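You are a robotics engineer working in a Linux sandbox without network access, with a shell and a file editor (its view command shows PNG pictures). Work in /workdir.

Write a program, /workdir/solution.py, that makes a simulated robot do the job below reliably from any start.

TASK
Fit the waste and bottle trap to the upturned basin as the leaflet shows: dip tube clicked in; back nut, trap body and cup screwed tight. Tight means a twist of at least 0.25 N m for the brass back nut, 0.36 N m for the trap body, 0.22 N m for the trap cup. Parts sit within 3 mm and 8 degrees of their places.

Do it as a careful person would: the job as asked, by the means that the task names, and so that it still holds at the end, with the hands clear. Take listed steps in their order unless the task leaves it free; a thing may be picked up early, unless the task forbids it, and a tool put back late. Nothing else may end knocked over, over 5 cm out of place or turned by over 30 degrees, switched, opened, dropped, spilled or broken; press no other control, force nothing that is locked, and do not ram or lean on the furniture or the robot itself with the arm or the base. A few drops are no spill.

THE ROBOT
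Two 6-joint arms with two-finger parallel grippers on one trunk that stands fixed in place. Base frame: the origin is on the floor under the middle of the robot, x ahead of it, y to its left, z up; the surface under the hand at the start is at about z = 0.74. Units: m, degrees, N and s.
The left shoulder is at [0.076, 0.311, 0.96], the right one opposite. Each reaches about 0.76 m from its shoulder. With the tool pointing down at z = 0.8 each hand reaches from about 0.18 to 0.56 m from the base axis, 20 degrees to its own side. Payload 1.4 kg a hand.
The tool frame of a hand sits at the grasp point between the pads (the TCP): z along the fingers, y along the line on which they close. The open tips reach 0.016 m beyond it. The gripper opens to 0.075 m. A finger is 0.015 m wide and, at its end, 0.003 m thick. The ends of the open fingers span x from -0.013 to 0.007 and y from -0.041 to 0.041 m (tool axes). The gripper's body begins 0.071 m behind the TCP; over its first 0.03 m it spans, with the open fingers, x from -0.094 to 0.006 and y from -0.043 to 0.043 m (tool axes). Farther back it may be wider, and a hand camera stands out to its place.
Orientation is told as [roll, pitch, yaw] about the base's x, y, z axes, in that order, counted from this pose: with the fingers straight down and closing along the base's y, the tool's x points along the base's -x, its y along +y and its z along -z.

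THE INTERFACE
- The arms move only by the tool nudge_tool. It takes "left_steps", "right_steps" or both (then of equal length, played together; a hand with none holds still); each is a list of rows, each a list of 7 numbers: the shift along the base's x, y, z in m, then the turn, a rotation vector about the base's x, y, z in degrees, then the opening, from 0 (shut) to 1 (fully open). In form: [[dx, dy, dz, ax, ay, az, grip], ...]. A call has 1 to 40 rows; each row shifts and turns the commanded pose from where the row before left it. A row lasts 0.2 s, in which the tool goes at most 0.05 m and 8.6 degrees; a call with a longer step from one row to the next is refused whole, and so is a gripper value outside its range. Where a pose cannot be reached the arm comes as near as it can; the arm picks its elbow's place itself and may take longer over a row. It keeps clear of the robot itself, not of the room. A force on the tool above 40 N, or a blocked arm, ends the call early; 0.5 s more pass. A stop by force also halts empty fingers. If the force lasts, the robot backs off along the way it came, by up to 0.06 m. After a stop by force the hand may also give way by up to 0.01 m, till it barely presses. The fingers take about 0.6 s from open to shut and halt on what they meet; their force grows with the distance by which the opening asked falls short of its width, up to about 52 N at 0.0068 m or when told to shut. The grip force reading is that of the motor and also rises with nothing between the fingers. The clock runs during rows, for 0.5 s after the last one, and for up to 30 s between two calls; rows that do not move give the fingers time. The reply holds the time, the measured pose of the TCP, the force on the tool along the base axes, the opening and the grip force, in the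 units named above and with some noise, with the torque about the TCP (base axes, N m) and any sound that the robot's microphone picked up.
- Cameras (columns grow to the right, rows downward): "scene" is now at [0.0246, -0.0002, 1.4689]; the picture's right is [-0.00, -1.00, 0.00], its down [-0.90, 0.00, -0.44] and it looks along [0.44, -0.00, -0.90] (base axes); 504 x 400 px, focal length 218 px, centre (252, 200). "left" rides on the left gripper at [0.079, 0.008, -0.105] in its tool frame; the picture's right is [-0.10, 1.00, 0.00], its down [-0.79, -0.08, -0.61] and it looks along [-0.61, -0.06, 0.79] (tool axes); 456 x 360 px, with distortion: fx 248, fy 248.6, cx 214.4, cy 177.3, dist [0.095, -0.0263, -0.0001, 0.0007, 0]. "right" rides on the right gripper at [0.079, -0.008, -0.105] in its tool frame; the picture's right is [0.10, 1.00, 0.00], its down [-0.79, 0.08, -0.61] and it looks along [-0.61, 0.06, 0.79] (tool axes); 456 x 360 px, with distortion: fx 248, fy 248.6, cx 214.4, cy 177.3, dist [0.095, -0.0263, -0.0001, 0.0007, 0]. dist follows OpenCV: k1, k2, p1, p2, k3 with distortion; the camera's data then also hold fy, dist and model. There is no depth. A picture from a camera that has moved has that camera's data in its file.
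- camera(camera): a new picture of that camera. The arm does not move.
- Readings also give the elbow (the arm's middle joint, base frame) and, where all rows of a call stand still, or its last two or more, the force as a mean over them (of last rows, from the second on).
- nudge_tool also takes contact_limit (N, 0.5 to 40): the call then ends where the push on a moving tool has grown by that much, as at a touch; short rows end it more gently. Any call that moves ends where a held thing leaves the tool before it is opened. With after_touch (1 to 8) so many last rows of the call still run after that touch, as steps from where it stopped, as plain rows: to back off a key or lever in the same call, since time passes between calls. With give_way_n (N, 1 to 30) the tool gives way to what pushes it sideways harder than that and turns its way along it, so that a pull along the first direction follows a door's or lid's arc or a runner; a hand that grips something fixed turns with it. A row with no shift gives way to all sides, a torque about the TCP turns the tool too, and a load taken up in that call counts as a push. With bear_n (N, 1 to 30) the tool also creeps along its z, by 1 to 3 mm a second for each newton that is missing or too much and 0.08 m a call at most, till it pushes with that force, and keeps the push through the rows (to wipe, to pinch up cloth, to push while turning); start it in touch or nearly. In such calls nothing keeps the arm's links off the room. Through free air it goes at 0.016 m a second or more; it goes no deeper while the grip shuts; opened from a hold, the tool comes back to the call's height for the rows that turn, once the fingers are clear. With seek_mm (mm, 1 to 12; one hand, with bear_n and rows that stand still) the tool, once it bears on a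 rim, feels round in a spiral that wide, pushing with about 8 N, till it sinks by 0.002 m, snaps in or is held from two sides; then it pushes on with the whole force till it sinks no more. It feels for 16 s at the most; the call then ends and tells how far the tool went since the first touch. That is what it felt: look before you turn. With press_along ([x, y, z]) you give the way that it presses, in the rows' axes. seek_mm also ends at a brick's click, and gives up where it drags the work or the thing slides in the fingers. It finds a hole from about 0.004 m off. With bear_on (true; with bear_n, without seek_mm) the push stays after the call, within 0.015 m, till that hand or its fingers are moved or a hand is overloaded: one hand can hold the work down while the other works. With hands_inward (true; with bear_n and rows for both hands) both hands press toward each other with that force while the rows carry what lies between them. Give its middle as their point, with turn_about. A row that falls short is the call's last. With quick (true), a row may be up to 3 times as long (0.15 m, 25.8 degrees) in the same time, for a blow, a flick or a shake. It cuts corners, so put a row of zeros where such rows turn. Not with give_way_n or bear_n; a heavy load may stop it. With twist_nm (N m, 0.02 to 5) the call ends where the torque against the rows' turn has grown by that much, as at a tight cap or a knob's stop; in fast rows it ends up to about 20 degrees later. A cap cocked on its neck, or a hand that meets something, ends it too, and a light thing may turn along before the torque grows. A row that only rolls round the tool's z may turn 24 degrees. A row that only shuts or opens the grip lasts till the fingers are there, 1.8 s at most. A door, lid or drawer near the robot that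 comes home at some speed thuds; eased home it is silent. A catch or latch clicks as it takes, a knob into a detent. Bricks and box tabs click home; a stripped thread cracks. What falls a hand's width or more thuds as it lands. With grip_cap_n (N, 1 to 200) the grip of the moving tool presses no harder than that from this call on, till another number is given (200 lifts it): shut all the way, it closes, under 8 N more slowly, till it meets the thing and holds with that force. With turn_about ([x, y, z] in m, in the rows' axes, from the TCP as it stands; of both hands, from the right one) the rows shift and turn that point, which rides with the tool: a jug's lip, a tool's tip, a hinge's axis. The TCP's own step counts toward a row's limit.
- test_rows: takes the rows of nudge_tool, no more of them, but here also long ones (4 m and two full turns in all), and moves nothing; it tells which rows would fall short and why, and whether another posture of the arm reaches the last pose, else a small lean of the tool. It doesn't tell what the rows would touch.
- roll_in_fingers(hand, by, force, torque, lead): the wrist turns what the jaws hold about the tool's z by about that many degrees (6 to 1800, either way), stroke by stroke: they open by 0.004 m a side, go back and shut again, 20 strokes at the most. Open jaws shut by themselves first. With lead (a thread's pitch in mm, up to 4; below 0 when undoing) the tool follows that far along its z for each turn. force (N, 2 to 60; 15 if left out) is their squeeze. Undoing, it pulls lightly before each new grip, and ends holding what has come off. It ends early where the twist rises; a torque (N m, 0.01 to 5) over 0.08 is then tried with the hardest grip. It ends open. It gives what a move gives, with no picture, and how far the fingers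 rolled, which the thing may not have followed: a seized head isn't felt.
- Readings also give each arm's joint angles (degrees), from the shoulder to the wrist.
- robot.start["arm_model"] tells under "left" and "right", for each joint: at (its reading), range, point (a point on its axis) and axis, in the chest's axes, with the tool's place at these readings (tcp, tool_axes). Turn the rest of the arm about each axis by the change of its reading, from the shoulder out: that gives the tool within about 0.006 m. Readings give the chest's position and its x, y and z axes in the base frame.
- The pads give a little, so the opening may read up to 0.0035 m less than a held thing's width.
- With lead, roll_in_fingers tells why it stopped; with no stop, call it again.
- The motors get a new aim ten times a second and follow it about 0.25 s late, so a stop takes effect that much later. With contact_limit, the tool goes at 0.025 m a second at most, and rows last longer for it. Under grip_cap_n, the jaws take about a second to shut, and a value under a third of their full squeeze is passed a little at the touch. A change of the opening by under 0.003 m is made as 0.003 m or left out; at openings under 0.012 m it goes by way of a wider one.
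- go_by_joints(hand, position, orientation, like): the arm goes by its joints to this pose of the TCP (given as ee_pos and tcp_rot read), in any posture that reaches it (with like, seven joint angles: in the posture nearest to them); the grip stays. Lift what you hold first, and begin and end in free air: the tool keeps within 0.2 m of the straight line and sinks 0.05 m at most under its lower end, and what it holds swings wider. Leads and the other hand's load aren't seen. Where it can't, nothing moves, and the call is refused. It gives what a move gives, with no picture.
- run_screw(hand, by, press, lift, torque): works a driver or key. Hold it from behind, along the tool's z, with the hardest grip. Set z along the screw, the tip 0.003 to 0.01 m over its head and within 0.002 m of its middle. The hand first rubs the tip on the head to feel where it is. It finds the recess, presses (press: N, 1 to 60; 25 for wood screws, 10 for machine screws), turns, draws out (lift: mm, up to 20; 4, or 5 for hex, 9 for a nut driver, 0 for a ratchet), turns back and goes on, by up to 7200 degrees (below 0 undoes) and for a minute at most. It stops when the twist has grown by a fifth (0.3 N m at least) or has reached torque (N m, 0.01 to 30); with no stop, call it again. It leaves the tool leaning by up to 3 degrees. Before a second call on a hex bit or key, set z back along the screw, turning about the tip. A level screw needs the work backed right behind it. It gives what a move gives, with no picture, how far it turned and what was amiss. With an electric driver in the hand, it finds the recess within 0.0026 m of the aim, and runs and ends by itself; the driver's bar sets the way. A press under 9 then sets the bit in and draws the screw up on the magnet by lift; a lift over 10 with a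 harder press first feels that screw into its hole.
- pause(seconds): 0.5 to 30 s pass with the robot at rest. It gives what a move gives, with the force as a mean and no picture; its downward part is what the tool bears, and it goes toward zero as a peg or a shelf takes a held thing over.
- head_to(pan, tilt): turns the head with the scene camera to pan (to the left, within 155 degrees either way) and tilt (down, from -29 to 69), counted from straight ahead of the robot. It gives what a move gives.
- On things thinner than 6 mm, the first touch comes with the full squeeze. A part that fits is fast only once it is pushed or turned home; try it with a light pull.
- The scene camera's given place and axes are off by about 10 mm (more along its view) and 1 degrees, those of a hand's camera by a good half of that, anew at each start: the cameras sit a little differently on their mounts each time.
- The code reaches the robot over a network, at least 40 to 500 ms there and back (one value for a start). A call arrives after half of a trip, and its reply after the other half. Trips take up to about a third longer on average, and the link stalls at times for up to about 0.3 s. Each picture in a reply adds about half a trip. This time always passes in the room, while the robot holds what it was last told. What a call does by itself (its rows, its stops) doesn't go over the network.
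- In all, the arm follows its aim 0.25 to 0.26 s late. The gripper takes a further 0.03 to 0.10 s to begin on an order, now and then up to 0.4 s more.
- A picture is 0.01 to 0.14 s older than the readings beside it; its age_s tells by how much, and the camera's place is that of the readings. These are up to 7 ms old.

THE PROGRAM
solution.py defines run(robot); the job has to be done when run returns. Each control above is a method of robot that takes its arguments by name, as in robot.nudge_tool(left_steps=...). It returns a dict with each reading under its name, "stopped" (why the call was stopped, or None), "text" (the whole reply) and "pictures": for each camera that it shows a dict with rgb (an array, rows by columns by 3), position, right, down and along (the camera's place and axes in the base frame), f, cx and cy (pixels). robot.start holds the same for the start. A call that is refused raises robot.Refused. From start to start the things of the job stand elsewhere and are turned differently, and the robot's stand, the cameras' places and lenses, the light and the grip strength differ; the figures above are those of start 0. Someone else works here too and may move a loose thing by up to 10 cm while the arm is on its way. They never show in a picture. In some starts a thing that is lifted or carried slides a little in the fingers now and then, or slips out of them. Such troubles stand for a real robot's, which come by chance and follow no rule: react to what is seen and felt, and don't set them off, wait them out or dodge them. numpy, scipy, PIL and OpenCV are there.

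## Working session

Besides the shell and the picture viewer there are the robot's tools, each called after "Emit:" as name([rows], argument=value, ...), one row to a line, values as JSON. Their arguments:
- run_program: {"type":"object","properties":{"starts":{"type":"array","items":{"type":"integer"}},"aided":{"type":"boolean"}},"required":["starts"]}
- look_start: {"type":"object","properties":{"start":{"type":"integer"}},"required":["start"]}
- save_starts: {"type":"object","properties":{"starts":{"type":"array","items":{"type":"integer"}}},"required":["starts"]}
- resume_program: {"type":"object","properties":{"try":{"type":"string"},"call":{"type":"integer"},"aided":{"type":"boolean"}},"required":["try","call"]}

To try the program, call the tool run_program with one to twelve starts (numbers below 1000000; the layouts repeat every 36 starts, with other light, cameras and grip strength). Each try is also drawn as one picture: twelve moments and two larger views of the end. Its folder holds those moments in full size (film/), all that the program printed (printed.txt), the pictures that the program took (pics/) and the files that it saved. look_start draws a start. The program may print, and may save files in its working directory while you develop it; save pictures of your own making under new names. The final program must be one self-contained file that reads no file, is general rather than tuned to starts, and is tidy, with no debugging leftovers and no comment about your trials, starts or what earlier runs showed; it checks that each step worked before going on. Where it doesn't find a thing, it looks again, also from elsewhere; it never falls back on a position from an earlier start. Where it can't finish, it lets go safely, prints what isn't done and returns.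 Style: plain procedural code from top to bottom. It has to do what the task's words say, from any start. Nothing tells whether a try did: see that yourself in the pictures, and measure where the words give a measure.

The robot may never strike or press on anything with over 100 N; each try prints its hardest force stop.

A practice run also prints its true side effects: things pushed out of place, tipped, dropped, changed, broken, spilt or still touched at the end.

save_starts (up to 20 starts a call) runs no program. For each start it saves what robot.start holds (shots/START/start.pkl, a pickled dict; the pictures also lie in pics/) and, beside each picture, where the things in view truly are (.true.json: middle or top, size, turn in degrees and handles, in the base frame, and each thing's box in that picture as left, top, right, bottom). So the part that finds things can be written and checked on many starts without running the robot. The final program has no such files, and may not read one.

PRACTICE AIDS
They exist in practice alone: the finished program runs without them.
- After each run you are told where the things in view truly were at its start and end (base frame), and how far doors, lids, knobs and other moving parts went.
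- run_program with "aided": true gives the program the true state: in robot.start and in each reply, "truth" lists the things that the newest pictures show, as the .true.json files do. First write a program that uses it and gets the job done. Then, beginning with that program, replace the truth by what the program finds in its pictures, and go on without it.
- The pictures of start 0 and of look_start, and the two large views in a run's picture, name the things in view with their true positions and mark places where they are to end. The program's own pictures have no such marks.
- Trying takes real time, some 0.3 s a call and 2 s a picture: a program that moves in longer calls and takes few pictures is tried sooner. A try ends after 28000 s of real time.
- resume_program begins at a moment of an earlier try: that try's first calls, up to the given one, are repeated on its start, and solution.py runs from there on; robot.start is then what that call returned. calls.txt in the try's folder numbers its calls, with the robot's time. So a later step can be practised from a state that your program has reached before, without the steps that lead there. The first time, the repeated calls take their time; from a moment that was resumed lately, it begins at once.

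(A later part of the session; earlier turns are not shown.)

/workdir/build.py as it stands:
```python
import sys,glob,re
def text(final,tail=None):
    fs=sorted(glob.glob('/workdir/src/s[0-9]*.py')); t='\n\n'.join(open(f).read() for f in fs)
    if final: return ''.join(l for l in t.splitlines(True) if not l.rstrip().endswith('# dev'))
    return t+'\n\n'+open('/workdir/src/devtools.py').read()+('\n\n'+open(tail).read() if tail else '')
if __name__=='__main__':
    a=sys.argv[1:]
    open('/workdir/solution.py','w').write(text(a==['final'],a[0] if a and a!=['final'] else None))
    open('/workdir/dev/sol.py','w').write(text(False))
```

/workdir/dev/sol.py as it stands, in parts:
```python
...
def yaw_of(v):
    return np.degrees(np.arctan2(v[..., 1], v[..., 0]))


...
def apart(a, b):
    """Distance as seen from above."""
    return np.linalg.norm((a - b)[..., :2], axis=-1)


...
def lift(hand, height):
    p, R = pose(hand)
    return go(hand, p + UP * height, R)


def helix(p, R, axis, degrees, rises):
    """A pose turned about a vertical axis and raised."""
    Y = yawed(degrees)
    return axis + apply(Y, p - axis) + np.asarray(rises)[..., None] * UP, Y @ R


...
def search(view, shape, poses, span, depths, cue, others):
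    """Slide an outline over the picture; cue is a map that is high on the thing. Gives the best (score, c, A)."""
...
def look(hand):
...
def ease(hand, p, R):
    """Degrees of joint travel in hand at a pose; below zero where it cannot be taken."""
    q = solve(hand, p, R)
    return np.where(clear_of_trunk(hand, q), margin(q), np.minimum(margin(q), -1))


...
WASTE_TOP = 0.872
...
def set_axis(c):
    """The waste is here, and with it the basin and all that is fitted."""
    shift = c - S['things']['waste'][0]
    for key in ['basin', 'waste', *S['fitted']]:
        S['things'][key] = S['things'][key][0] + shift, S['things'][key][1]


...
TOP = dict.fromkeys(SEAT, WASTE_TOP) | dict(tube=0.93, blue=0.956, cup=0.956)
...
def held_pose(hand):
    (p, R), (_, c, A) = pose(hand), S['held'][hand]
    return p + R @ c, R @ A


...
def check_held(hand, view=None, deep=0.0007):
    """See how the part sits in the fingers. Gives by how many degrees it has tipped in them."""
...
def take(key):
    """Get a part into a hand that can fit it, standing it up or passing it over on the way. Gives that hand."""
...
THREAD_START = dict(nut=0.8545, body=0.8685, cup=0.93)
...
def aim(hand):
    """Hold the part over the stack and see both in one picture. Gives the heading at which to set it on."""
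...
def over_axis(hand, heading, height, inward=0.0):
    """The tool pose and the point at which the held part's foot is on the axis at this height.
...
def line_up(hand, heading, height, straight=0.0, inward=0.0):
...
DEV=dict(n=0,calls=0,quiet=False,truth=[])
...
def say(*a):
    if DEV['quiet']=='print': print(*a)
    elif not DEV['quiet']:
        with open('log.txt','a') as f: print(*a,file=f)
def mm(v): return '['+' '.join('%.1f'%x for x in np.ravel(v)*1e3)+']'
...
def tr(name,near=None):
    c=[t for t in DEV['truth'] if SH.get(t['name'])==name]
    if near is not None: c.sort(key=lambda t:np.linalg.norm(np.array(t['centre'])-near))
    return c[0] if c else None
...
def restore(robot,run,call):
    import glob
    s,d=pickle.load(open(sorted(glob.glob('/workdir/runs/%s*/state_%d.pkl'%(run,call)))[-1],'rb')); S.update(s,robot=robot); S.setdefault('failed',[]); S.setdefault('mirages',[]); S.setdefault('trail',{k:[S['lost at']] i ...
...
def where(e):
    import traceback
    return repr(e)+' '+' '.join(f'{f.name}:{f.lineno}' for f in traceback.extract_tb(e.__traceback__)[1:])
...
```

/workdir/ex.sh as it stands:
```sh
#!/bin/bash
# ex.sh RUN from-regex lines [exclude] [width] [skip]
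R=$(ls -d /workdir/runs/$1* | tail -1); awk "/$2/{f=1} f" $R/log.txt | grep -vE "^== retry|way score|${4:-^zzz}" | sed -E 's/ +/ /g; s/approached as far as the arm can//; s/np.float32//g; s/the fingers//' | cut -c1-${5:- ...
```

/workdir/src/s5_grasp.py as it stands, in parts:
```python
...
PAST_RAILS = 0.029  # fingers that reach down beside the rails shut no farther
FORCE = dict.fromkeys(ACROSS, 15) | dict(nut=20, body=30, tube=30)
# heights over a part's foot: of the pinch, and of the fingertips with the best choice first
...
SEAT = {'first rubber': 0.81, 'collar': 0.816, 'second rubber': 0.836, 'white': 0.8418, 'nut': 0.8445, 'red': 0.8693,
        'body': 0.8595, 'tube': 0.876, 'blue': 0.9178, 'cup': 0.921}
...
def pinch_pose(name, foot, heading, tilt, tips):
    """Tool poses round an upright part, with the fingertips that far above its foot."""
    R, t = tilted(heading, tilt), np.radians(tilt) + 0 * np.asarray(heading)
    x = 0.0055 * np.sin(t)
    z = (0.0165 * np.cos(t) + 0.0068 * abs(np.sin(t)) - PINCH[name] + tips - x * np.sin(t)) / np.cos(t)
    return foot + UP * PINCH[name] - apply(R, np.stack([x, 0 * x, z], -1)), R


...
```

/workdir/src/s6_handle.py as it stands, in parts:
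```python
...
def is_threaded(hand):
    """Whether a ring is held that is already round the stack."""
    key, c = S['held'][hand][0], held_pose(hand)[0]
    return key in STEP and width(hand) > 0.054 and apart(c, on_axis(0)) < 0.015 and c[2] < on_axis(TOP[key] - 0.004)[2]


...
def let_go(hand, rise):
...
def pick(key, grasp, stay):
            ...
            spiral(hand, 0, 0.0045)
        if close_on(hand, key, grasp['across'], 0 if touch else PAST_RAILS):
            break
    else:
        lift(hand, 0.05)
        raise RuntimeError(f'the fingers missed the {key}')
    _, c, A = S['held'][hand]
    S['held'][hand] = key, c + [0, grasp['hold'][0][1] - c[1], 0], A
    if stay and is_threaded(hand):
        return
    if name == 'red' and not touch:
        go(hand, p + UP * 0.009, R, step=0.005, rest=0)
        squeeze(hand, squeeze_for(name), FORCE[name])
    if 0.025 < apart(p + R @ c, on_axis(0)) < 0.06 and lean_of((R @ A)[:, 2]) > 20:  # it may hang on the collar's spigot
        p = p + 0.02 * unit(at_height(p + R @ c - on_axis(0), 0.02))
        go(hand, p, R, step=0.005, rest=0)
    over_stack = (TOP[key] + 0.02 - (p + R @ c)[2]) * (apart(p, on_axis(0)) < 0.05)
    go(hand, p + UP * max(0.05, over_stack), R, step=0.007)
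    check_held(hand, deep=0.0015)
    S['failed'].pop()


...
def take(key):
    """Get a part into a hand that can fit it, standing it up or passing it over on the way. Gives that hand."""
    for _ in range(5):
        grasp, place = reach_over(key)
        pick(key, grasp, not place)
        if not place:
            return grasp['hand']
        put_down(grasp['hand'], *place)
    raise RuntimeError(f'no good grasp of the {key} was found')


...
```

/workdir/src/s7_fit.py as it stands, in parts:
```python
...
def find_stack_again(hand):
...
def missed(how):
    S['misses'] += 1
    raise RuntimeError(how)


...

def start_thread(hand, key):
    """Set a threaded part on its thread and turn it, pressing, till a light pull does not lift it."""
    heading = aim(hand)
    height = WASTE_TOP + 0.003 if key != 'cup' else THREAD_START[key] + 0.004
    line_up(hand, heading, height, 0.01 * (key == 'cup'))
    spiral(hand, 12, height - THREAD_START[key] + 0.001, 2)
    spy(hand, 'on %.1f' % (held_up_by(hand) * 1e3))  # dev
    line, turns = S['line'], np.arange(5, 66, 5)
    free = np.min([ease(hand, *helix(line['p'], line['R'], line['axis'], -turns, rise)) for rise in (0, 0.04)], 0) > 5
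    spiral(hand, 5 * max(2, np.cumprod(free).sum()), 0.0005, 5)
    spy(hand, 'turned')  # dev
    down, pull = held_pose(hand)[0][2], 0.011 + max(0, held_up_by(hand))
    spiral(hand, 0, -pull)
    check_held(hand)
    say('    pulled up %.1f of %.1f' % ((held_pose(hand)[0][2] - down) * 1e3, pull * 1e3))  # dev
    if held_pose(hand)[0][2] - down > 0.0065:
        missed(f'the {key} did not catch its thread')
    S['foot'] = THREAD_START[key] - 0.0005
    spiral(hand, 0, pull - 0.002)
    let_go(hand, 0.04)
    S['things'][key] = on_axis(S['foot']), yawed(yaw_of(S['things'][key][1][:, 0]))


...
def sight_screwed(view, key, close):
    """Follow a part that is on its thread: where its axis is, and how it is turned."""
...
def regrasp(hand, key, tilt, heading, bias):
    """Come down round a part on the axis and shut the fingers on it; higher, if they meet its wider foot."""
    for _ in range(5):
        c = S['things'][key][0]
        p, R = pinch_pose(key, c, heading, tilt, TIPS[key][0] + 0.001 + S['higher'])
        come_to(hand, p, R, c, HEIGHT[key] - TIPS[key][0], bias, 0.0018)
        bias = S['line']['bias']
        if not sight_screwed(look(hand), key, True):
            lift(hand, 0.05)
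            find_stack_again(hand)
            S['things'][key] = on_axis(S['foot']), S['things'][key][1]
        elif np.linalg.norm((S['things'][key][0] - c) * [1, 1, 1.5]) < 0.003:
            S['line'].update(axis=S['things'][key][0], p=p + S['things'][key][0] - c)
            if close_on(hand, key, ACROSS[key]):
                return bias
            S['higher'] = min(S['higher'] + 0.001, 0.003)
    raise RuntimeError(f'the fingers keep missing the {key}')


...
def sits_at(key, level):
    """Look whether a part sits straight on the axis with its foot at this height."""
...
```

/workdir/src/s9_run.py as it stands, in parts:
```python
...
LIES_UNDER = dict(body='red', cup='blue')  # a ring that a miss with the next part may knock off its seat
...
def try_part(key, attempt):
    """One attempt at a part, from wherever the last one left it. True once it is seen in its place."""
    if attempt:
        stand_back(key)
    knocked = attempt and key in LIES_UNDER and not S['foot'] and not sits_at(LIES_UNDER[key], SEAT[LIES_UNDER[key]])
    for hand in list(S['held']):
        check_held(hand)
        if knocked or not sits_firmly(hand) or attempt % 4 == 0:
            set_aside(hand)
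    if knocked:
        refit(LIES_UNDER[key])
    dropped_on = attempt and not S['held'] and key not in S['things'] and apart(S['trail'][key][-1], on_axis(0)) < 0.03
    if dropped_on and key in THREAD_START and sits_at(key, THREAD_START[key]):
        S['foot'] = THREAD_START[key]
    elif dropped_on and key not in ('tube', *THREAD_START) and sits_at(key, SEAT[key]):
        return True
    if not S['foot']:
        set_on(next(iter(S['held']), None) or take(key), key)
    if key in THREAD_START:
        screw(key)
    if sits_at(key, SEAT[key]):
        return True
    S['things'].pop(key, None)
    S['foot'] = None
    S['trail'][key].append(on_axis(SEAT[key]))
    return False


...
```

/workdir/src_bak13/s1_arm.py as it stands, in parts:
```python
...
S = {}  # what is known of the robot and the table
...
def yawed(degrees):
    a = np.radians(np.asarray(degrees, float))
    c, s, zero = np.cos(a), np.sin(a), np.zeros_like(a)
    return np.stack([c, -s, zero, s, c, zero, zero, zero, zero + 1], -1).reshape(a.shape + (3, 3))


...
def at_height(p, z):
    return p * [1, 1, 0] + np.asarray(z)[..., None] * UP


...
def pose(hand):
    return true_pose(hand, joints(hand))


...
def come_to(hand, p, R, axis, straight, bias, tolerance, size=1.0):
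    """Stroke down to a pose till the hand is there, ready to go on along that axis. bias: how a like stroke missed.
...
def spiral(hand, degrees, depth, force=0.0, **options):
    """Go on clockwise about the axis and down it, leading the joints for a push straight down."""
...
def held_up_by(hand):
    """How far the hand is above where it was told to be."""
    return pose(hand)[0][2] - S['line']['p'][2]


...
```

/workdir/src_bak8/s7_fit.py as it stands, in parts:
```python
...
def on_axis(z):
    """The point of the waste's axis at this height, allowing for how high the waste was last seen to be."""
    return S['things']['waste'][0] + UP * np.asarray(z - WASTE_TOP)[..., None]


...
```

```bash
cd /workdir; cat > dev/f5.py <<'E'
import glob,re,os,sys
key=sys.argv[1]
for R in sorted(glob.glob('/workdir/runs/0[6-9]*_start*')+glob.glob('/workdir/runs/1*_start*')):
    if not os.path.exists(R+'/log.txt') or os.path.basename(R)<(sys.argv[2:] or ['0'])[0]: continue
    t=open(R+'/log.txt').read()
    if '== '+key not in t: continue
    t=re.split(r'\n== (?!retry)',t.split('== '+key)[1])[0]; tr=h=st=pl=''
    for l in t.split('\n'):
        m=re.search(r'plan \w+ (\w).*tilt (-?\d+)',l)
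        if m: pl=m[1]+m[2]
        m=re.search(r'truly \{(\S+ \S+ \S+ t\d+)',l)
        if m: tr=m[1]
        m=re.search(r'(stack|waste) \d+ (?:left |right )?(\S+) \S+ (\[.*?\])',l)
        if m: st=m[2]+m[3]
        m=re.search(r' held \d+ (\S+ \[.*\] tip \S+)',l)
        if m: h=m[1]
        m=re.search(r'pulled up (\S+) of (\S+)',l)
        if m: print(os.path.basename(R)[1:].replace('_start','/'),pl,'{%s}'%tr,st,'|',h.replace('tip ','t'),'up',m[1])
E
python3 dev/f5.py cup 07
```

```text
78/8 r25 {0 0 956 t0} 0.63[0.6 -0.6 -0.1] | 0.59 [0.4 0.3 -0.2] t1.2 up 1.1
79/12 l35 {-2 -1 956 t0} 0.52[1.8 0.0 1.2] | 0.70 [-0.3 0.4 -0.1] t1.0 up 2.0
81/10 r20 {-2 0 959 t0} 0.62[0.8 -0.7 -0.1] | 0.67 [0.3 0.1 -0.2] t1.1 up 1.4
81/11 r30 {0 0 956 t0} 0.38[1.7 -0.8 -0.3] | 0.71 [0.8 0.3 0.4] t0.6 up 0.6
81/14 r30 {0 0 954 t0} 0.52[1.5 -0.7 0.9] | 0.69 [-0.2 0.6 0.5] t1.5 up 1.2
81/15 r35 {2 2 956 t2} 0.50[0.4 -0.5 -0.2] | 0.57 [0.4 0.5 -0.3] t1.2 up 2.2
81/16 r40 {-3 -1 957 t2} 0.55[0.7 0.6 1.0] | 0.48 [-0.3 0.2 -0.3] t0.6 up 1.6
81/17 l30 {0 0 954 t0} 0.70[0.6 -0.3 1.5] | 0.74 [-0.6 0.8 0.1] t2.1 up 1.9
81/19 l35 {0 0 954 t0} 0.57[1.5 -0.2 0.8] | 0.73 [0.7 0.4 0.5] t0.8 up 1.1
81/20 r35 {0 4 956 t2} 0.27[0.0 0.0 0.0] | 0.63 [0.3 0.5 -0.9] t1.3 up 2.5
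82/18 r45 {0 2 956 t4} 0.48[-0.2 -0.2 0.2] | 0.59 [-1.0 0.9 0.9] t2.7 up 2.6
82/24 r35 {-2 2 957 t1} 0.60[2.2 -1.5 0.4] | 0.54 [-0.3 0.2 -3.6] t3.2 up 11.8
82/24 r35 {3 4 954 t2} 0.57[-1.2 -0.3 0.6] | 0.56 [-0.2 0.6 -4.8] t2.2 up 4.7
82/25 r45 {1 1 958 t1} 0.70[-1.0 0.2 1.1] | 0.56 [0.3 0.4 0.1] t1.6 up 1.4
82/26 r40 {0 0 954 t0} 0.54[0.5 -0.6 0.1] | 0.64 [-2.5 0.6 -5.8] t2.5 up 16.7
82/26 r40 {0 0 954 t0} 0.62[0.1 0.3 0.7] | 0.70 [-0.6 0.3 -0.2] t1.8 up 3.1
82/29 r35 {1 1 956 t3} 0.56[-2.3 1.9 0.9] | 0.51 [-0.9 0.9 -0.3] t2.0 up 5.1
82/30 r25 {2 -2 957 t0} 0.66[-0.9 1.7 0.8] | 0.53 [0.1 0.5 0.1] t1.3 up 0.4
82/32 r40 {0 0 954 t0} 0.32[0.0 0.0 0.0] | 0.52 [-4.2 0.6 -4.0] t4.2 up 8.7
82/32 r40 {3 1 955 t1} 0.29[0.0 0.0 0.0] | 0.75 [8.1 -0.5 -3.5] t17.1 up 2.2
```

```bash
cd /workdir; python3 dev/f5.py body 078 | cut -c1-100; python3 dev/f5.py nut 078 | awk '{print $1,$3,$4,$5,$6,$(NF-3),$(NF-2),$NF}' | tr '\n' ';' | cut -c1-1100; echo; ./ex.sh 082_start31 '== body' 44 'waste|viewpoint|nothing|stack' 90 | tail -n +8 | head -30
```

```text
78/8 r20 {-16 -4 909 t1} 0.68[0.8 -0.7 -0.1] | 0.65 [0.8 0.9 -0.1] t1.0 up 1.2
79/12 l42 {5 12 910 t0} 0.54[2.0 -1.2 1.6] | 0.74 [-1.4 0.5 3.1] t1.7 up -0.2
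81/10 r15 {-11 -11 910 t1} 0.59[0.6 -3.4 -1.6] | 0.53 [0.3 -0.4 -0.1] t0.5 up 2.1
81/11 r20 {-12 5 908 t1} 0.64[0.8 0.8 0.6] | 0.65 [-0.2 0.6 0.0] t0.5 up 1.4
81/14 r25 {-14 9 907 t1} 0.71[1.5 -0.9 0.0] | 0.70 [0.6 0.8 -1.5] t0.8 up 2.4
81/15 r30 {-12 6 908 t1} 0.53[0.4 0.7 0.6] | 0.70 [3.0 1.1 4.4] t1.0 up -2.8
81/16 r35 {-14 8 909 t1} 0.49[1.6 0.7 1.2] | 0.61 [0.5 0.2 -0.5] t0.6 up 1.4
81/17 l30 {-18 -3 908 t0} 0.49[0.0 0.0 0.0] | 0.66 [-1.0 0.3 0.2] t1.2 up 2.2
81/19 l30 {4 13 907 t1} 0.47[0.7 0.5 0.7] | 0.75 [1.7 -0.8 0.7] t0.9 up 2.1
81/20 l20 {-3 -15 911 t1} 0.54[2.2 1.6 1.1] | 0.66 [-0.4 0.2 0.3] t0.5 up 0.9
82/18 l30 {14 -2 910 t0} 0.44[0.0 0.1 -0.1] | 0.78 [-0.6 0.2 0.5] t0.6 up 0.6
82/22 l15 {-13 -8 910 t1} 0.57[-0.1 -0.8 -0.0] | 0.67 [-0.8 -0.1 0.3] t0.7 up 2.5
82/24 l15 {-12 6 909 t1} 0.56[0.0 0.0 0.0] | 0.56 [-2.3 0.6 0.2] t2.2 up 2.3
82/25 l15 {-11 -8 910 t1} 0.43[0.1 -1.5 0.3] | 0.61 [-2.4 0.4 1.0] t2.1 up 1.0
82/26 r35 {-11 -10 908 t1} 0.23[0.0 0.0 0.0] | 0.68 [-1.0 1.8 0.3] t1.7 up 2.3
82/27 l30 {-10 -11 908 t2} 0.63[0.8 -0.1 0.8] | 0.72 [-1.1 -0.2 0.9] t1.2 up 1.7
82/29 l15 {-1 -11 911 t1} 0.46[-2.5 -2.9 -0.7] | 0.74 [0.5 0.1 -0.5] t0.4 up 7.7
82/29 l15 {0 -13 910 t1} 0.56[-0.6 -1.6 -0.0] | 0.70 [-1.6 -0.4 0.3] t1.5 up 1.0
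82/30 r20 {-9 8 909 t0} 0.50[-1.0 -0.1 -0.4] | 0.72 [-0.6 0.2 0.1] t0.6 up 1.0
82/31 l15 {9 -10 909 t0} 0.50[0.2 -0.6 0.3] | 0.73 [-1.3 -0.0 -0.1] t1.4 up 12.8
82/31 l15 {11 -7 910 t0} 0.56[0.5 -3.0 0.7] | 0.71 [-0.6 -0.2 -0.0] t0.7 up 7.6
82/31 l15 {7 -9 909 t1} 0.52[-1.5 -0.8 -0.7] | 0.71 [-0.7 -0.9 -0.1] t0.9 up 3.6
82/32 l15 {-11 -7 910 t1} 0.61[-0.1 -2.8 0.4] | 0.64 [-1.7 0.1 1.2] t1.2 up 2.2
78/12 {0 -2 876 t1} -0.1] t0.2 2.2;78/8 {-1 1 879 t0} 0.3] t0.6 2.0;81/10 {-1 -3 879 t1} 0.3] t0.8 1.7;81/11 {-1 3 877 t1} 0.4] t0.9 3.1;81/14 {-2 2 876 t1} -0.0] t0.6 3.1;81/15 {1 1 877 t1} 0.4] t0.6 4.2;81/17 {0 -1 881 t0} -0.1] t1.9 4.1;81/20 {0 1 880 t2} 0.4] t1.0 3.3;82/18 {-2 1 881 t1} -0.2] t1.5 2.7;82/21 {0 2 872 t2} 0.1] t3.2 2.9;82/22 {1 0 881 t1} 0.3] t1.6 1.8;82/24 {0 0 879 t1} 0.4] t1.0 2.4;82/25 {0 2 877 t1} -0.6] t0.6 4.2;82/26 {1 2 879 t1} 0.4] t1.0 1.8;82/27 {-1 0 878 t1} -0.4] t1.3 1.9;82/29 {2 6 875 t1} 0.4] t0.4 4.6;82/30 {1 0 881 t1} 0.1] t2.6 2.3;82/31 {-1 0 877 t1} -0.4] t1.1 3.4;82/32 {0 0 878 t3} 0.8] t0.5 2.5;

 seen 85 body 0.69 0.97 raw z 773.0 lean 89.9 [277.5 -140.2 773.0] {off 5 -1 0 y-164/104}
 seen 86 body 0.67 0.94 raw z 770.3 lean 89.1 [278.2 -137.6 770.3] {off 6 1 0 y-164/105}
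 held 87 0.50 [-3.6 1.1 -0.4] tip 3.5 w 51.1 
 held 88 0.57 [0.0 0.5 0.3] tip 1.0 w 51.1 
 plan body left cost 0/0 tilt 15 hd 2
 seen 89 body 0.74 1.00 raw z 740.7 lean 0.7 [263.8 -78.0 740.2] {off 6 1 -0 y-87/-88}
 seen 90 body 0.72 1.00 raw z 741.2 lean 0.8 [262.9 -78.1 740.4] {off 5 0 -0 y-87/-88}
 held 91 0.72 [-0.1 0.2 -1.8] tip 0.4 w 51.1 
 held 92 0.60 [0.0 -0.0 0.3] tip 0.1 w 51.1 
 truly {9 -10 909 t0 y-38}
 held 93 0.64 [-0.1 -0.1 0.1] tip 0.1 w 50.7 
 held 94 0.73 [-1.3 -0.0 -0.1] tip 1.4 w 50.7 
 pulled up 12.8 of 11.1
 TROUBLE the body did not catch its thread
 seated red 95 True 0.58 [-0.5 0.8 0.1] lean 1.3 {-1 1 870 t0 y-3} 
 held 96 0.63 [0.0 0.0 0.3] tip 0.2 w 50.7 
 held 97 0.61 [-0.0 -0.1 -0.0] tip 0.1 w 50.7 
 truly {11 -7 910 t0 y-39}
 held 98 0.62 [0.1 0.0 -0.1] tip 0.1 w 50.7 
 held 99 0.71 [-0.6 -0.2 -0.0] tip 0.7 w 50.7 
 pulled up 7.6 of 11.0
 TROUBLE the body did not catch its thread
 seated red 100 True 0.54 [-2.3 -1.8 1.5] lean 2.2 {-1 0 870 t0 y-2} 
 held 101 0.62 [-0.0 0.1 0.2] tip 0.1 w 50.7 
 held 102 0.59 [-0.0 -0.1 0.1] tip 0.0 w 50.7 
 truly {7 -9 909 t1 y-39}
 held 103 0.60 [0.0 0.0 -0.0] tip 0.0 w 50.7 
 held 104 0.71 [-0.7 -0.9 -0.1] tip 0.9 w 51.1 
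 pulled up 3.6 of 12.3
 !! c471 heard: thud
```

```bash
cd /workdir; cat > dev/t5.py <<'E'
def tru(hand,key):
    look(hand); b=tr('basin'); t=tr(key,np.array(b['centre']))
    o=np.array(t['centre'])-np.array(b['centre'])*[1,1,0]-yawed(t['yaw'])[:,0]*dict(body=.0145).get(key,0)
    return '(%.0f %.0f %.0f t%d y%d b%.0f)'%(o[0]*1e3,o[1]*1e3,o[2]*1e3,t['tilt'],t['yaw'],b['centre'][2]*1e3),o
def trial(hand,key,heading,off):
    height = WASTE_TOP + 0.003 if key != 'cup' else THREAD_START[key] + 0.004
    q=DEV['quiet']; DEV['quiet']=True
    p,R,foot=over_axis(hand,heading,height+.002)
    come_to(hand,p,R,foot,0.01*(key=='cup'),S['line']['bias'],.001)
    s,o=tru(hand,key); set_axis(S['things']['waste'][0]-at_height(o,0)+at_height(held_pose(hand)[0]-foot,0))
    p,R,foot=over_axis(hand,heading,height); d=yawed(heading)@np.r_[off,0]*1e-3
    come_to(hand,p+d,R,foot+d,0.01*(key=='cup'),S['line']['bias'],.0008)
    out=[off,tru(hand,key)[0]]
    spiral(hand, 12, height - THREAD_START[key] + 0.001, 2); out+=['hu%.1f'%(held_up_by(hand)*1e3),tru(hand,key)[0]]
    spiral(hand, 55, 0.0005, 5); out+=['hu%.1f'%(held_up_by(hand)*1e3),tru(hand,key)[0],'pull']
    down=pose(hand)[0][2]
    for k in (.006,.005,.005,.005):
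        spiral(hand,0,-k); out+=['%.1f/%.0f'%((pose(hand)[0][2]-down)*1e3,S['reply'][hand+'_contact_force'][2])]
    out+=[tru(hand,key)[0]]
    if pose(hand)[0][2]-down<.013:
        spiral(hand,0,.016); spiral(hand,-75,-.004); spiral(hand,-5,-.014); out+=['undone',tru(hand,key)[0]]
    DEV['quiet']=q; say('T',*out)
    check_held(hand)
def run(robot):
    import traceback
    try:
        restore(robot,RUN,CALL); DEV.update(spy=False)
        hand=take(KEY); heading=aim(hand); line_up(hand,heading,TOP[KEY]+.005 if KEY!='cup' else .937,0.01*(KEY=='cup'))
        for off in OFFS: trial(hand,KEY,heading,off)
    except Exception as e:
        say('EXC',where(e))
RUN,CALL,KEY='082_start31',380,'body'
OFFS=[(0,0),(2,0),(-2,0),(0,2),(0,-2),(3.5,0),(-3.5,0),(0,3.5),(0,-3.5),(0,0),(5,0),(-5,0)]
E
python3 build.py dev/t5.py; grep -n '^STIFFNESS\|^FRICTION\|^SAG' src/s1_arm.py | cut -c1-150
```

```text
178:SAG = np.radians([0, -0.21, -0.17, 0, 0, 0])
179:FRICTION = np.radians([0.42, -0.08, 0.99, 0.86, 0.81, 0.69])
180:FRICTION_PER_METRE = np.radians([0, 3.66, 0, 0, 0, 0])
181:STIFFNESS = np.array([80, 80, 80, 10, 10, 10])  # N m per radian
```

Emit:
resume_program(try="082_start31", call=380, aided=true)

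```text
start 31: the program ran to its end; ended at 1933 s after 306 calls; force stops 0; side effects: trap body is still touched; picture: runs/083_start31/film.png
truly, at the start (base frame, m): upturned steel basin middle [0.421, 0.083, 0.806], turned -92.0 degrees; thick rubber washer middle [0.361, 0.502, 0.757], turned -68.0 degrees; grey overflow collar middle [0.277, -0.355, 0.75], turned -9.0 degrees; thick rubber washer middle [0.428, 0.335, 0.757], turned -68.0 degrees; white plastic washer middle [0.395, 0.418, 0.755], turned -68.0 degrees; small red washer middle [0.499, 0.406, 0.755], turned -68.0 degrees; blue sealing ring middle [0.461, 0.499, 0.756], turned -68.0 degrees; brass back nut middle [0.654, -0.046, 0.745], turned -68.0 degrees; trap body middle [0.382, -0.285, 0.766], turned 81.0 degrees; grey dip tube middle [0.27, -0.236, 0.756], turned -107.0 degrees; trap cup middle [0.568, -0.185, 0.764], turned -47.0 degrees; washer board middle [0.437, 0.435, 0.747], turned -68.0 degrees; blue taped plastic pipe middle [0.368, -0.515, 0.792], turned -90.0 degrees
truly, at the end (base frame, m): upturned steel basin middle [0.382, 0.07, 0.806], turned -70.0 degrees; thick rubber washer middle [0.381, 0.07, 0.839], turned 179.0 degrees; grey overflow collar middle [0.381, 0.081, 0.826], turned 94.0 degrees; thick rubber washer middle [0.382, 0.069, 0.813], turned -47.0 degrees; white plastic washer middle [0.381, 0.069, 0.843], turned -62.0 degrees; small red washer middle [0.381, 0.07, 0.87], turned 3.0 degrees; brass back nut middle [0.382, 0.07, 0.85], turned -18.0 degrees; trap body middle [0.372, 0.056, 0.923], turned -106.0 degrees; grey dip tube middle [0.27, -0.236, 0.756], turned -107.0 degrees; trap cup middle [0.517, -0.178, 0.764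], turned -46.0 degrees; blue taped plastic pipe middle [0.368, -0.515, 0.792], turned -90.0 degrees; red taped copper pipe middle [0.368, -0.565, 0.792], turned -90.0 degrees; grey blanking plug middle [0.368, -0.615, 0.769], turned -90.0 degrees; long copper pipe middle [0.432, -0.515, 0.804], turned -90.0 degrees; long plastic pipe middle [0.432, -0.565, 0.804], turned -90.0 degrees; pipe stand middle [0.4, -0.59, 0.753], turned -90.0 degrees
```

```bash
cd /workdir; grep -E '^T |EXC|!!' $(ls -d runs/* | tail -1)/log.txt | cut -c1-230
```

```text
T (0, 0) (-0 -1 912 t1 y-38 b806) hu0.1 (-0 0 905 t1 y-50 b806) hu-1.1 (1 0 903 t0 y-105 b806) pull 1.3/-12 1.4/-15 5.8/-16 10.2/-16 (3 -1 911 t2 y-106 b814) undone (10 1 929 t3 y-26 b806)
T (2, 0) (2 -1 911 t1 y-38 b806) hu-0.0 (-1 -0 903 t0 y-49 b806) hu-0.4 (1 0 903 t0 y-105 b806) pull 0.9/-10 1.2/-15 3.4/-10 3.8/-12 (3 -1 906 t1 y-105 b809) undone (4 1 926 t1 y-26 b806)
T (-2, 0) (-2 1 911 t1 y-38 b806) hu1.4 (-1 1 905 t2 y-50 b806) hu-0.4 (1 1 903 t0 y-104 b806) pull 0.9/-12 1.0/-15 4.8/-16 6.2/-12 (3 -1 908 t2 y-106 b811) undone (6 4 924 t2 y-27 b806)
T (0, 2) (1 2 910 t1 y-39 b806) hu-0.1 (-0 0 903 t0 y-50 b806) hu-0.4 (-0 0 903 t0 y-105 b806) pull 1.2/-11 0.8/-9 0.9/-10 3.1/-12 (2 -1 905 t1 y-106 b808) undone (4 -1 922 t2 y-26 b806)
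T (0, -2) (1 -3 911 t1 y-38 b806) hu3.1 (-1 -1 908 t1 y-50 b806) hu-1.3 (1 0 903 t0 y-105 b806) pull 1.1/-12 3.1/-15 4.7/-10 5.2/-12 (3 -1 907 t2 y-106 b810) undone (3 1 929 t1 y-26 b806)
T (3.5, 0) (3 -1 913 t1 y-39 b806) hu-0.5 (-0 0 903 t0 y-50 b806) hu-0.8 (1 0 903 t0 y-105 b806) pull 0.9/-15 1.1/-8 1.3/-11 3.3/-13 (2 -0 905 t1 y-106 b808) undone (5 -1 926 t2 y-27 b806)
T (-3.5, 0) (-3 0 911 t1 y-39 b806) hu1.1 (-1 0 905 t3 y-51 b806) hu1.5 (-0 1 905 t2 y-105 b806) pull 2.9/-3 9.4/-5 11.9/-3 21.2/-4 (-3 -0 926 t1 y-106 b806)
T (0, 3.5) (2 3 910 t0 y-39 b806) hu3.5 (3 1 908 t1 y-50 b806) hu-0.1 (-0 1 903 t0 y-105 b806) pull 0.4/-7 0.5/-8 0.6/-11 2.3/-13 (1 0 904 t1 y-105 b807) undone (4 1 925 t2 y-26 b806)
T (0, -3.5) (1 -3 912 t1 y-38 b806) hu2.1 (-2 -1 907 t1 y-51 b806) hu-1.0 (-0 0 903 t0 y-105 b806) pull 0.3/-7 0.6/-10 1.9/-12 2.5/-13 (2 -0 905 t1 y-106 b807) undone (2 -1 926 t2 y-27 b806)
T (0, 0) (1 0 911 t1 y-39 b806) hu-0.6 (-0 0 903 t0 y-50 b806) hu-0.3 (-0 1 903 t0 y-105 b806) pull 0.6/-7 0.3/-8 0.6/-12 1.5/-12 (-0 -0 904 t0 y-106 b806) undone (-1 -0 926 t1 y-27 b806)
T (5, 0) (5 -1 910 t0 y-39 b806) hu3.4 (2 -2 907 t0 y-50 b806) hu0.0 (1 0 903 t0 y-105 b806) pull 0.4/-7 0.9/-11 1.4/-10 2.3/-14 (1 -0 904 t1 y-106 b807) undone (4 -1 923 t2 y-26 b806)
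T (-5, 0) (-5 0 910 t0 y-39 b806) hu4.1 (-6 2 908 t1 y-50 b806) hu1.8 (-1 0 905 t2 y-105 b806) pull 5.5/-3 11.9/-2 14.8/-2 17.9/-4 (-6 -0 923 t2 y-106 b806)
```

```bash
cd /workdir; python3 - <<'E'
import sys; sys.path.insert(0,'dev'); from ed import *
cut('s7_fit.py','start_thread','''def is_fast(hand):
    """Whether a held part stays down under a light pull. If so, the hand is let down again."""
    key, down, pull = S['held'][hand][0], pose(hand)[0][2], 0.011 + max(0, held_up_by(hand))
    spiral(hand, 0, -pull)
    rise, tipped = pose(hand)[0][2] - down, check_held(hand)
    say('    pulled up %.1f of %.1f' % (rise * 1e3, pull * 1e3), S['reply'][hand + '_contact_force'])  # dev
    if rise > (0.006 if key == 'nut' else 0.0034) or tipped > 7:
        return False
    spiral(hand, 0, pull - 0.002)
    return True


def leave_on_thread(hand, foot):
    key, S['foot'] = S['held'][hand][0], foot
    let_go(hand, 0.04)
    S['things'][key] = on_axis(foot), yawed(yaw_of(S['things'][key][1][:, 0]))


def start_thread(hand, key):
    """Set a threaded part on its thread and turn it, pressing, till a light pull does not lift it."""
    heading = aim(hand)
    height = WASTE_TOP + 0.003 if key != 'cup' else THREAD_START[key] + 0.004
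    line_up(hand, heading, height, 0.01 * (key == 'cup'), -0.001 * (key == 'body'))
    spiral(hand, 12, height - THREAD_START[key] + 0.001, 2)
    line, turns = S['line'], np.arange(5, 66, 5)
    free = np.min([ease(hand, *helix(line['p'], line['R'], line['axis'], -turns, rise)) for rise in (0, 0.04)], 0) > 5
    degrees = 5 * max(3, np.cumprod(free).sum())
    spiral(hand, 0.4 * degrees, 0.0002, 5)
    drawn = at_height(held_pose(hand)[0] - line['axis'], 0).clip(-0.003, 0.003)  # the lead-in draws the part to the middle
    line.update(p=line['p'] + drawn, axis=line['axis'] + drawn)
    say('    drawn', mm(drawn), 'hu %.1f deg %d' % (held_up_by(hand) * 1e3, degrees))  # dev
    spiral(hand, 0.6 * degrees, 0.0003, 5)
    if not is_fast(hand):
        spiral(hand, 0, 0.004)
        spiral(hand, -degrees - 20, -0.004)
        missed(f'the {key} did not catch its thread')
    leave_on_thread(hand, THREAD_START[key] - 0.0005)
''')
sub('s5_grasp.py',"dict(nut=20, body=30, tube=30)","dict(nut=20, body=30, tube=30, cup=30)")
sub('s6_handle.py',"""    if stay and is_threaded(hand):
        return
""","""    if stay and is_threaded(hand):
        return
    if key in THREAD_START and apart(p + R @ c, on_axis(0)) < 0.006 and is_fast(hand):
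        leave_on_thread(hand, np.clip((p + R @ c - on_axis(0))[2], SEAT[key], THREAD_START[key]))
        raise RuntimeError(f'the {key} is on its thread already')
""")
sub('s9_run.py',"""    knocked = attempt and key in LIES_UNDER""","""    if attempt and S['foot'] and not sits_at(key, S['foot']):
        S['foot'] = None
        S['trail'][key].append(S['things'].pop(key)[0])
    knocked = attempt and key in LIES_UNDER""")
sub('s7_fit.py',"""        if not sight_screwed(look(hand), key, True):
            lift(hand, 0.05)
            find_stack_again(hand)
            S['things'][key] = on_axis(S['foot']), S['things'][key][1]
""","""        if not sight_screwed(look(hand), key, True):
            lift(hand, 0.05)
            find_stack_again(hand)
            S['things'][key] = on_axis(S['foot']), S['things'][key][1]
            if tries:
                break
""")
sub('s7_fit.py',"""    for _ in range(5):
        c = S['things'][key][0]
        p, R = pinch_pose(key, c, heading""","""    for tries in range(5):
        c = S['things'][key][0]
        p, R = pinch_pose(key, c, heading""")
E
./ex.sh 082_start21 '== body' 44 'waste|viewpoint|nothing|stack' 110 | head -34; sed -n '/^def posture_cost/,$p' src/s5_grasp.py
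```

```text
== body call 357 t931 10:34 cpu 35
 plan body right cost 45/17 tilt 54 hd -40 -> [337.8 -110.7] lying
 seen 78 body 0.65 0.94 raw z 772.3 lean 88.1 [706.8 -73.0 772.3] {off 7 -23 0 y67/-25}
 plan body right cost 40/12 tilt 54 hd -45 -> [337.8 -110.7] lying
 seen 79 body 0.63 0.95 raw z 773.1 lean 88.3 [706.8 -75.5 773.1] {off 9 -25 0 y67/-25}
 seen 80 body 0.64 0.90 raw z 768.6 lean 88.6 [703.8 -73.1 768.6] {off 6 -21 0 y67/-25}
 held 81 0.61 [1.7 0.7 -1.6] tip 1.4 w 56.4 
 held 82 0.57 [0.3 -0.2 -0.3] tip 0.5 w 56.4 
 plan body right cost 4/1 tilt -41 hd 86 -> [320.0 -80.0] up
 seen 83 body 0.70 1.00 raw z 758.7 lean 88.3 [333.1 -106.8 758.7] {off -9 3 0 y-146/121}
 plan body left cost 5/1 tilt 58 hd -2 -> [320.0 -80.0] up
 seen 84 body 0.71 0.95 raw z 771.3 lean 89.1 [352.2 -109.9 771.3] {off 8 0 0 y-146/123}
 plan body right cost 4/2 tilt -41 hd 91 -> [320.0 -80.0] up
 seen 85 body 0.68 1.00 raw z 760.6 lean 88.5 [332.6 -108.3 760.6] {off -9 2 0 y-146/121}
 plan body left cost 5/1 tilt 58 hd -2 -> [320.0 -80.0] up
 seen 86 body 0.69 0.95 raw z 769.1 lean 88.6 [350.8 -109.4 769.1] {off 7 0 0 y-146/123}
 plan body right cost 4/2 tilt -41 hd 90 -> [320.0 -80.0] up
 seen 87 body 0.69 1.00 raw z 761.9 lean 88.7 [332.4 -109.6 761.9] {off -10 1 0 y-146/121}
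 plan body left cost 5/1 tilt 58 hd -2 -> [320.0 -80.0] up
 seen 88 body 0.70 0.95 raw z 768.6 lean 88.6 [349.9 -109.5 768.6] {off 7 0 0 y-146/123}
 TROUBLE the body does not stay where it is seen
 seated red 89 True 0.59 [-2.4 -1.2 1.5] lean 1.3 {1 0 870 t0 y176} 
 plan body right cost 4/1 tilt -30 hd 90 -> [320.0 -80.0] up
 seen 90 body 0.70 1.00 raw z 763.4 lean 88.6 [333.3 -108.4 763.4] {off -9 2 0 y-146/121}
 plan body left cost 5/1 tilt 58 hd -2 -> [320.0 -80.0] up
 seen 91 body 0.72 0.95 raw z 769.0 lean 88.8 [350.2 -109.9 769.0] {off 7 -0 0 y-146/123}
 plan body right cost 4/1 tilt -30 hd 90 -> [320.0 -80.0] up
 seen 92 body 0.74 1.00 raw z 764.3 lean 88.5 [333.4 -108.5 764.3] {off -9 2 0 y-146/121}
 plan body left cost 5/1 tilt 58 hd -2 -> [320.0 -80.0] up
 seen 93 body 0.70 0.94 raw z 768.8 lean 88.7 [351.0 -109.0 768.8] {off 8 1 0 y-146/123}
 plan body right cost 4/1 tilt -30 hd 90 -> [320.0 -80.0] up
 seen 94 body 0.71 1.00 raw z 764.5 lean 88.4 [333.6 -109.0 764.5] {off -9 2 0 y-146/121}
 plan body left cost 5/1 tilt 58 hd -2 -> [320.0 -80.0] up
 seen 95 body 0.69 0.95 raw z 768.7 lean 88.6 [349.4 -109.7 768.7] {off 6 0 0 y-146/123}
def posture_cost(hand, p, R, rises=(0, 0.045)):
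    """Grows near the joints' limits, and as the arm is stretched: it then has little reach left, and feels forces badly."""
    free = np.min([ease(hand, p + UP * rise, R) for rise in rises], 0)
    elbow = np.degrees(np.min([solve(hand, p + UP * rise, R)[..., 2] for rise in rises], 0))
    return np.where(free > 1, 0.5 * (10 - free).clip(0) + ((55 - elbow).clip(0) / 6) ** 2, np.inf)


def room_cost(hand, key, p, R, across):
    """What it costs in lack of room to have the open and the shut fingers at these poses."""
    qs, cost = solve(hand, p, R), np.zeros(len(p))
    for size in np.unique(across):
        these = across == size
        near, ground = room(hand, qs[these], hand_points(opening_for(size)))
        shut = hand_points(max(SQUEEZED.get(kind(key), size - 0.002), PAST_RAILS + 0.002))
        ground = np.minimum(ground, gap_to_ground(in_room(shut[shut[:, 3] == 0], p[these], R[these])).min(1))
        arm = np.min(np.add(room(hand, qs[these], shut[shut[:, 3] > 0], [key]), [[0], [0.012]]), 0)
        cost[these] = 2000 * (0.005 - near).clip(0) + 8000 * (-0.004 - near).clip(0) + 3000 * (0.002 - ground).clip(0) + 500 * (0.024 - arm).clip(0)
    return cost


def grasps(hand, key):
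    """The best grasp of each style by which a hand can take a part where it is."""
    name, (c, A) = kind(key), S['things'][key]
    options = (lying_grasps if is_lying(name, A) else upright_grasps)(name, c, A)
    cost = options[4] + posture_cost(hand, *options[:2])
    p, R, across, style, _, c, A, cost = [v[np.isfinite(cost)] for v in (*options, cost)]
    if not len(p):
        return []
    cost += room_cost(hand, key, p, R, across) + 0.01 * abs(wrap(heading_of(R) - bearing(hand, p)))
    eye = p + R @ S['mount'][hand][0] + UP * 0.045
    cost += 8 * (gap_to_plate(eye[:, None] + (c - eye)[:, None] * np.linspace(0, 0.6, 13)[:, None]).min(1) < 0.008)
    for failed in S['failed']:
        cost += 6 * (np.einsum('nij,ij->n', R, failed) > 2.9)
    best = [np.flatnonzero(style == s)[cost[style == s].argmin()] for s in np.unique(style)]
    return [dict(hand=hand, cost=cost[i], across=across[i], part=(c[i], A[i]), hold=((c[i] - p[i]) @ R[i], R[i].T @ A[i]))
            for i in best]


def tool_at(hold, c, A):
    """The tool pose at which a part that is held like this has the pose (c, A)."""
    R = A @ hold[1].T
    return c - R @ hold[0], R


def tool_over(hold, foot, heading):
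    """The tool pose with this heading at which the held part stands upright at foot."""
    up = hold[1][:, 2]
    R = tilted(heading, np.degrees(np.arctan2(-up[0], -up[2])))
    R = turn(np.cross(R @ up, UP)) @ R
    return foot - R @ hold[0], R


def fitting_cost(hand, key, hold):
    """How awkward it is to set a part on the waste when it is held like this."""
    axis = S['things']['waste'][0]
    p, R = tool_over(hold, at_height(axis, SEAT[key]), bearing(hand, axis) + HEADING + np.array([10, 0, -20]))
    tilt = np.degrees(np.arctan2(-hold[1][0, 2], -hold[1][2, 2]))
    return 2 * posture_cost(hand, p, R, (0, TOP[key] + 0.04 - SEAT[key])).max() + ((tilt - 15) / 10) ** 2


def best_tilts(key):
    """For each hand, the cost and the tilt of the grasp that would suit the waste best."""
    name, best = kind(key), {}
    for hand in SIDE:
        holds = [(tilt, *pinch_pose(name, np.zeros(3), 0, tilt, TIPS[name][0])) for tilt in range(0, 56, 5)]
        best[hand] = min((fitting_cost(hand, key, (-p @ R, R.T)), tilt) for tilt, p, R in holds)
    return best


def free_spots(key):
    """Places where a part can be put down, and how much each lacks in room."""
    X = GRID[::5, ::5].reshape(-1, 3)
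    c, A = S['board']
    gap = np.min([gap_to_things(X + UP * 0.005, [key]), on_grid(S['edge'], X) + 0.015,
                  np.linalg.norm((abs((X - c) @ A)[:, :2] - BOARD).clip(0), axis=1)], 0)
    wanted = 0.095 if kind(key) in ('body', 'collar', 'tube') else 0.075
    return X[gap > wanted - 0.035], 250 * (wanted - gap[gap > wanted - 0.035]).clip(0)


def spread(spots, cost, count):
    """The cheapest spots that are not too near each other, with their costs."""
    cost, chosen = cost.copy(), []
    while np.isfinite(cost).any() and len(chosen) < count:
        chosen.append((spots[cost.argmin()], cost.min()))
        cost[apart(spots, chosen[-1][0]) < 0.05] = np.inf
    return chosen


def destinations(key):
    """Poses on the table from which a part would be easy to go on with, and their costs."""
    name, (c, A), (spots, cost) = kind(key), S['things'][key], free_spots(key)
    cost, Y = cost + 4 * apart(spots, c), yawed(np.arange(0, 360, 15))
    onward = np.min([awkward + posture_cost(hand, *pinch_pose(name, spots, bearing(hand, spots), tilt, TIPS[name][-1]))
                     + 20 * abs(apart(spots, SHOULDER[hand]) - 0.33 - 0.003 * tilt)
                     for hand, (awkward, tilt) in best_tilts(key).items()], 0)
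    drop = UP * max(0, 0.001 - TIPS[name][0])
    poses = [(spot + drop, A1, total) for spot, total in spread(spots, cost + onward.clip(0, 60), 40) for A1 in Y]
    if name in DROOP:
        c0, A0 = lying_at(name, np.zeros(3), 0)
        p0, R0, _, _, usual, _, _ = end_grasps(*part_ends(name, c0, A0)[0])
        p0, R0 = p0[usual.argmin()], R0[usual.argmin()]
        reach = np.min([abs(apart(spots, shoulder) - 0.45) for shoulder in SHOULDER.values()], 0)
        for spot, total in spread(spots, cost + 40 * reach, 20):
            spot = at_height(spot, 0)
            onward = np.min([posture_cost(hand, spot + Y @ p0, Y @ R0) + abs(wrap(heading_of(Y @ R0) - bearing(hand, spot))) / 10
                             for hand in SIDE], 0)
            poses += zip(spot + Y @ c0, Y @ A0, total + onward + 25)
    return [np.array(v) for v in zip(*poses)]


def plan_shift(key, options):
    """The best of these grasps for moving a part to a better place, with that place: (cost, grasp, c, A)."""
    poses, moves = destinations(key), []
    for grasp in sorted(options, key=lambda g: g['cost'])[:50] if poses else ():
        hand, (c, A, cost) = grasp['hand'], poses
        if moves and grasp['cost'] + cost.min() > min(move[0] for move in moves):
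            break
        p, R = tool_at(grasp['hold'], c, A)
        cost = cost + posture_cost(hand, p, R) + 100 * (R[:, 2, 2] + 0.5).clip(0) + 0.01 * abs(wrap(heading_of(R) - bearing(hand, p)))
        best = np.argsort(cost)[:40]
        best = best[np.isfinite(cost[best])]
        if len(best):
            parked = S['things'].pop(key)
            total = grasp['cost'] + cost[best] + room_cost(hand, key, p[best], R[best], np.full(len(best), grasp['across']))
            S['things'][key] = parked
            moves.append((total.min(), grasp, c[best[total.argmin()]], A[best[total.argmin()]]))
    return min(moves, key=lambda move: move[0], default=(np.inf, None, None, None))


def plan_move(key):
    """How to take a part, and where to put it down first if it can't go straight to the waste."""
    options = [grasp for hand in SIDE for grasp in grasps(hand, key)]
    lying = is_lying(kind(key), S['things'][key][1])
    direct = [(g['cost'] + fitting_cost(g['hand'], key, g['hold']), g) for g in options if not lying]
    cost, grasp = min(direct, key=lambda d: d[0], default=(np.inf, None))
    place = None
    if cost > 15 and not (kind(key) in ('rubber', 'blue') and apart(S['things'][key][0], on_axis(0)) < 0.02):
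        shifted = plan_shift(key, options)
        if shifted[0] + 15 < cost:
            cost, grasp, *place = shifted
    if cost > 150:
        return None, None
    R = tool_at(grasp['hold'], *grasp['part'])[1]  # dev
    say(' plan', key, grasp['hand'], 'cost %.0f/%.0f tilt %.0f hd %.0f' % (cost, grasp['cost'], lean_of(R[:, 2]) * np.sign(-R[2, 0]), wrap(heading_of(R) - bearing(grasp['hand'], grasp['part'][0]))), *(['->', mm(place[0][:2]), 'lying' if is_lying(kind(key), place[1]) else 'up'] if place else []))  # dev
    return grasp, place
```

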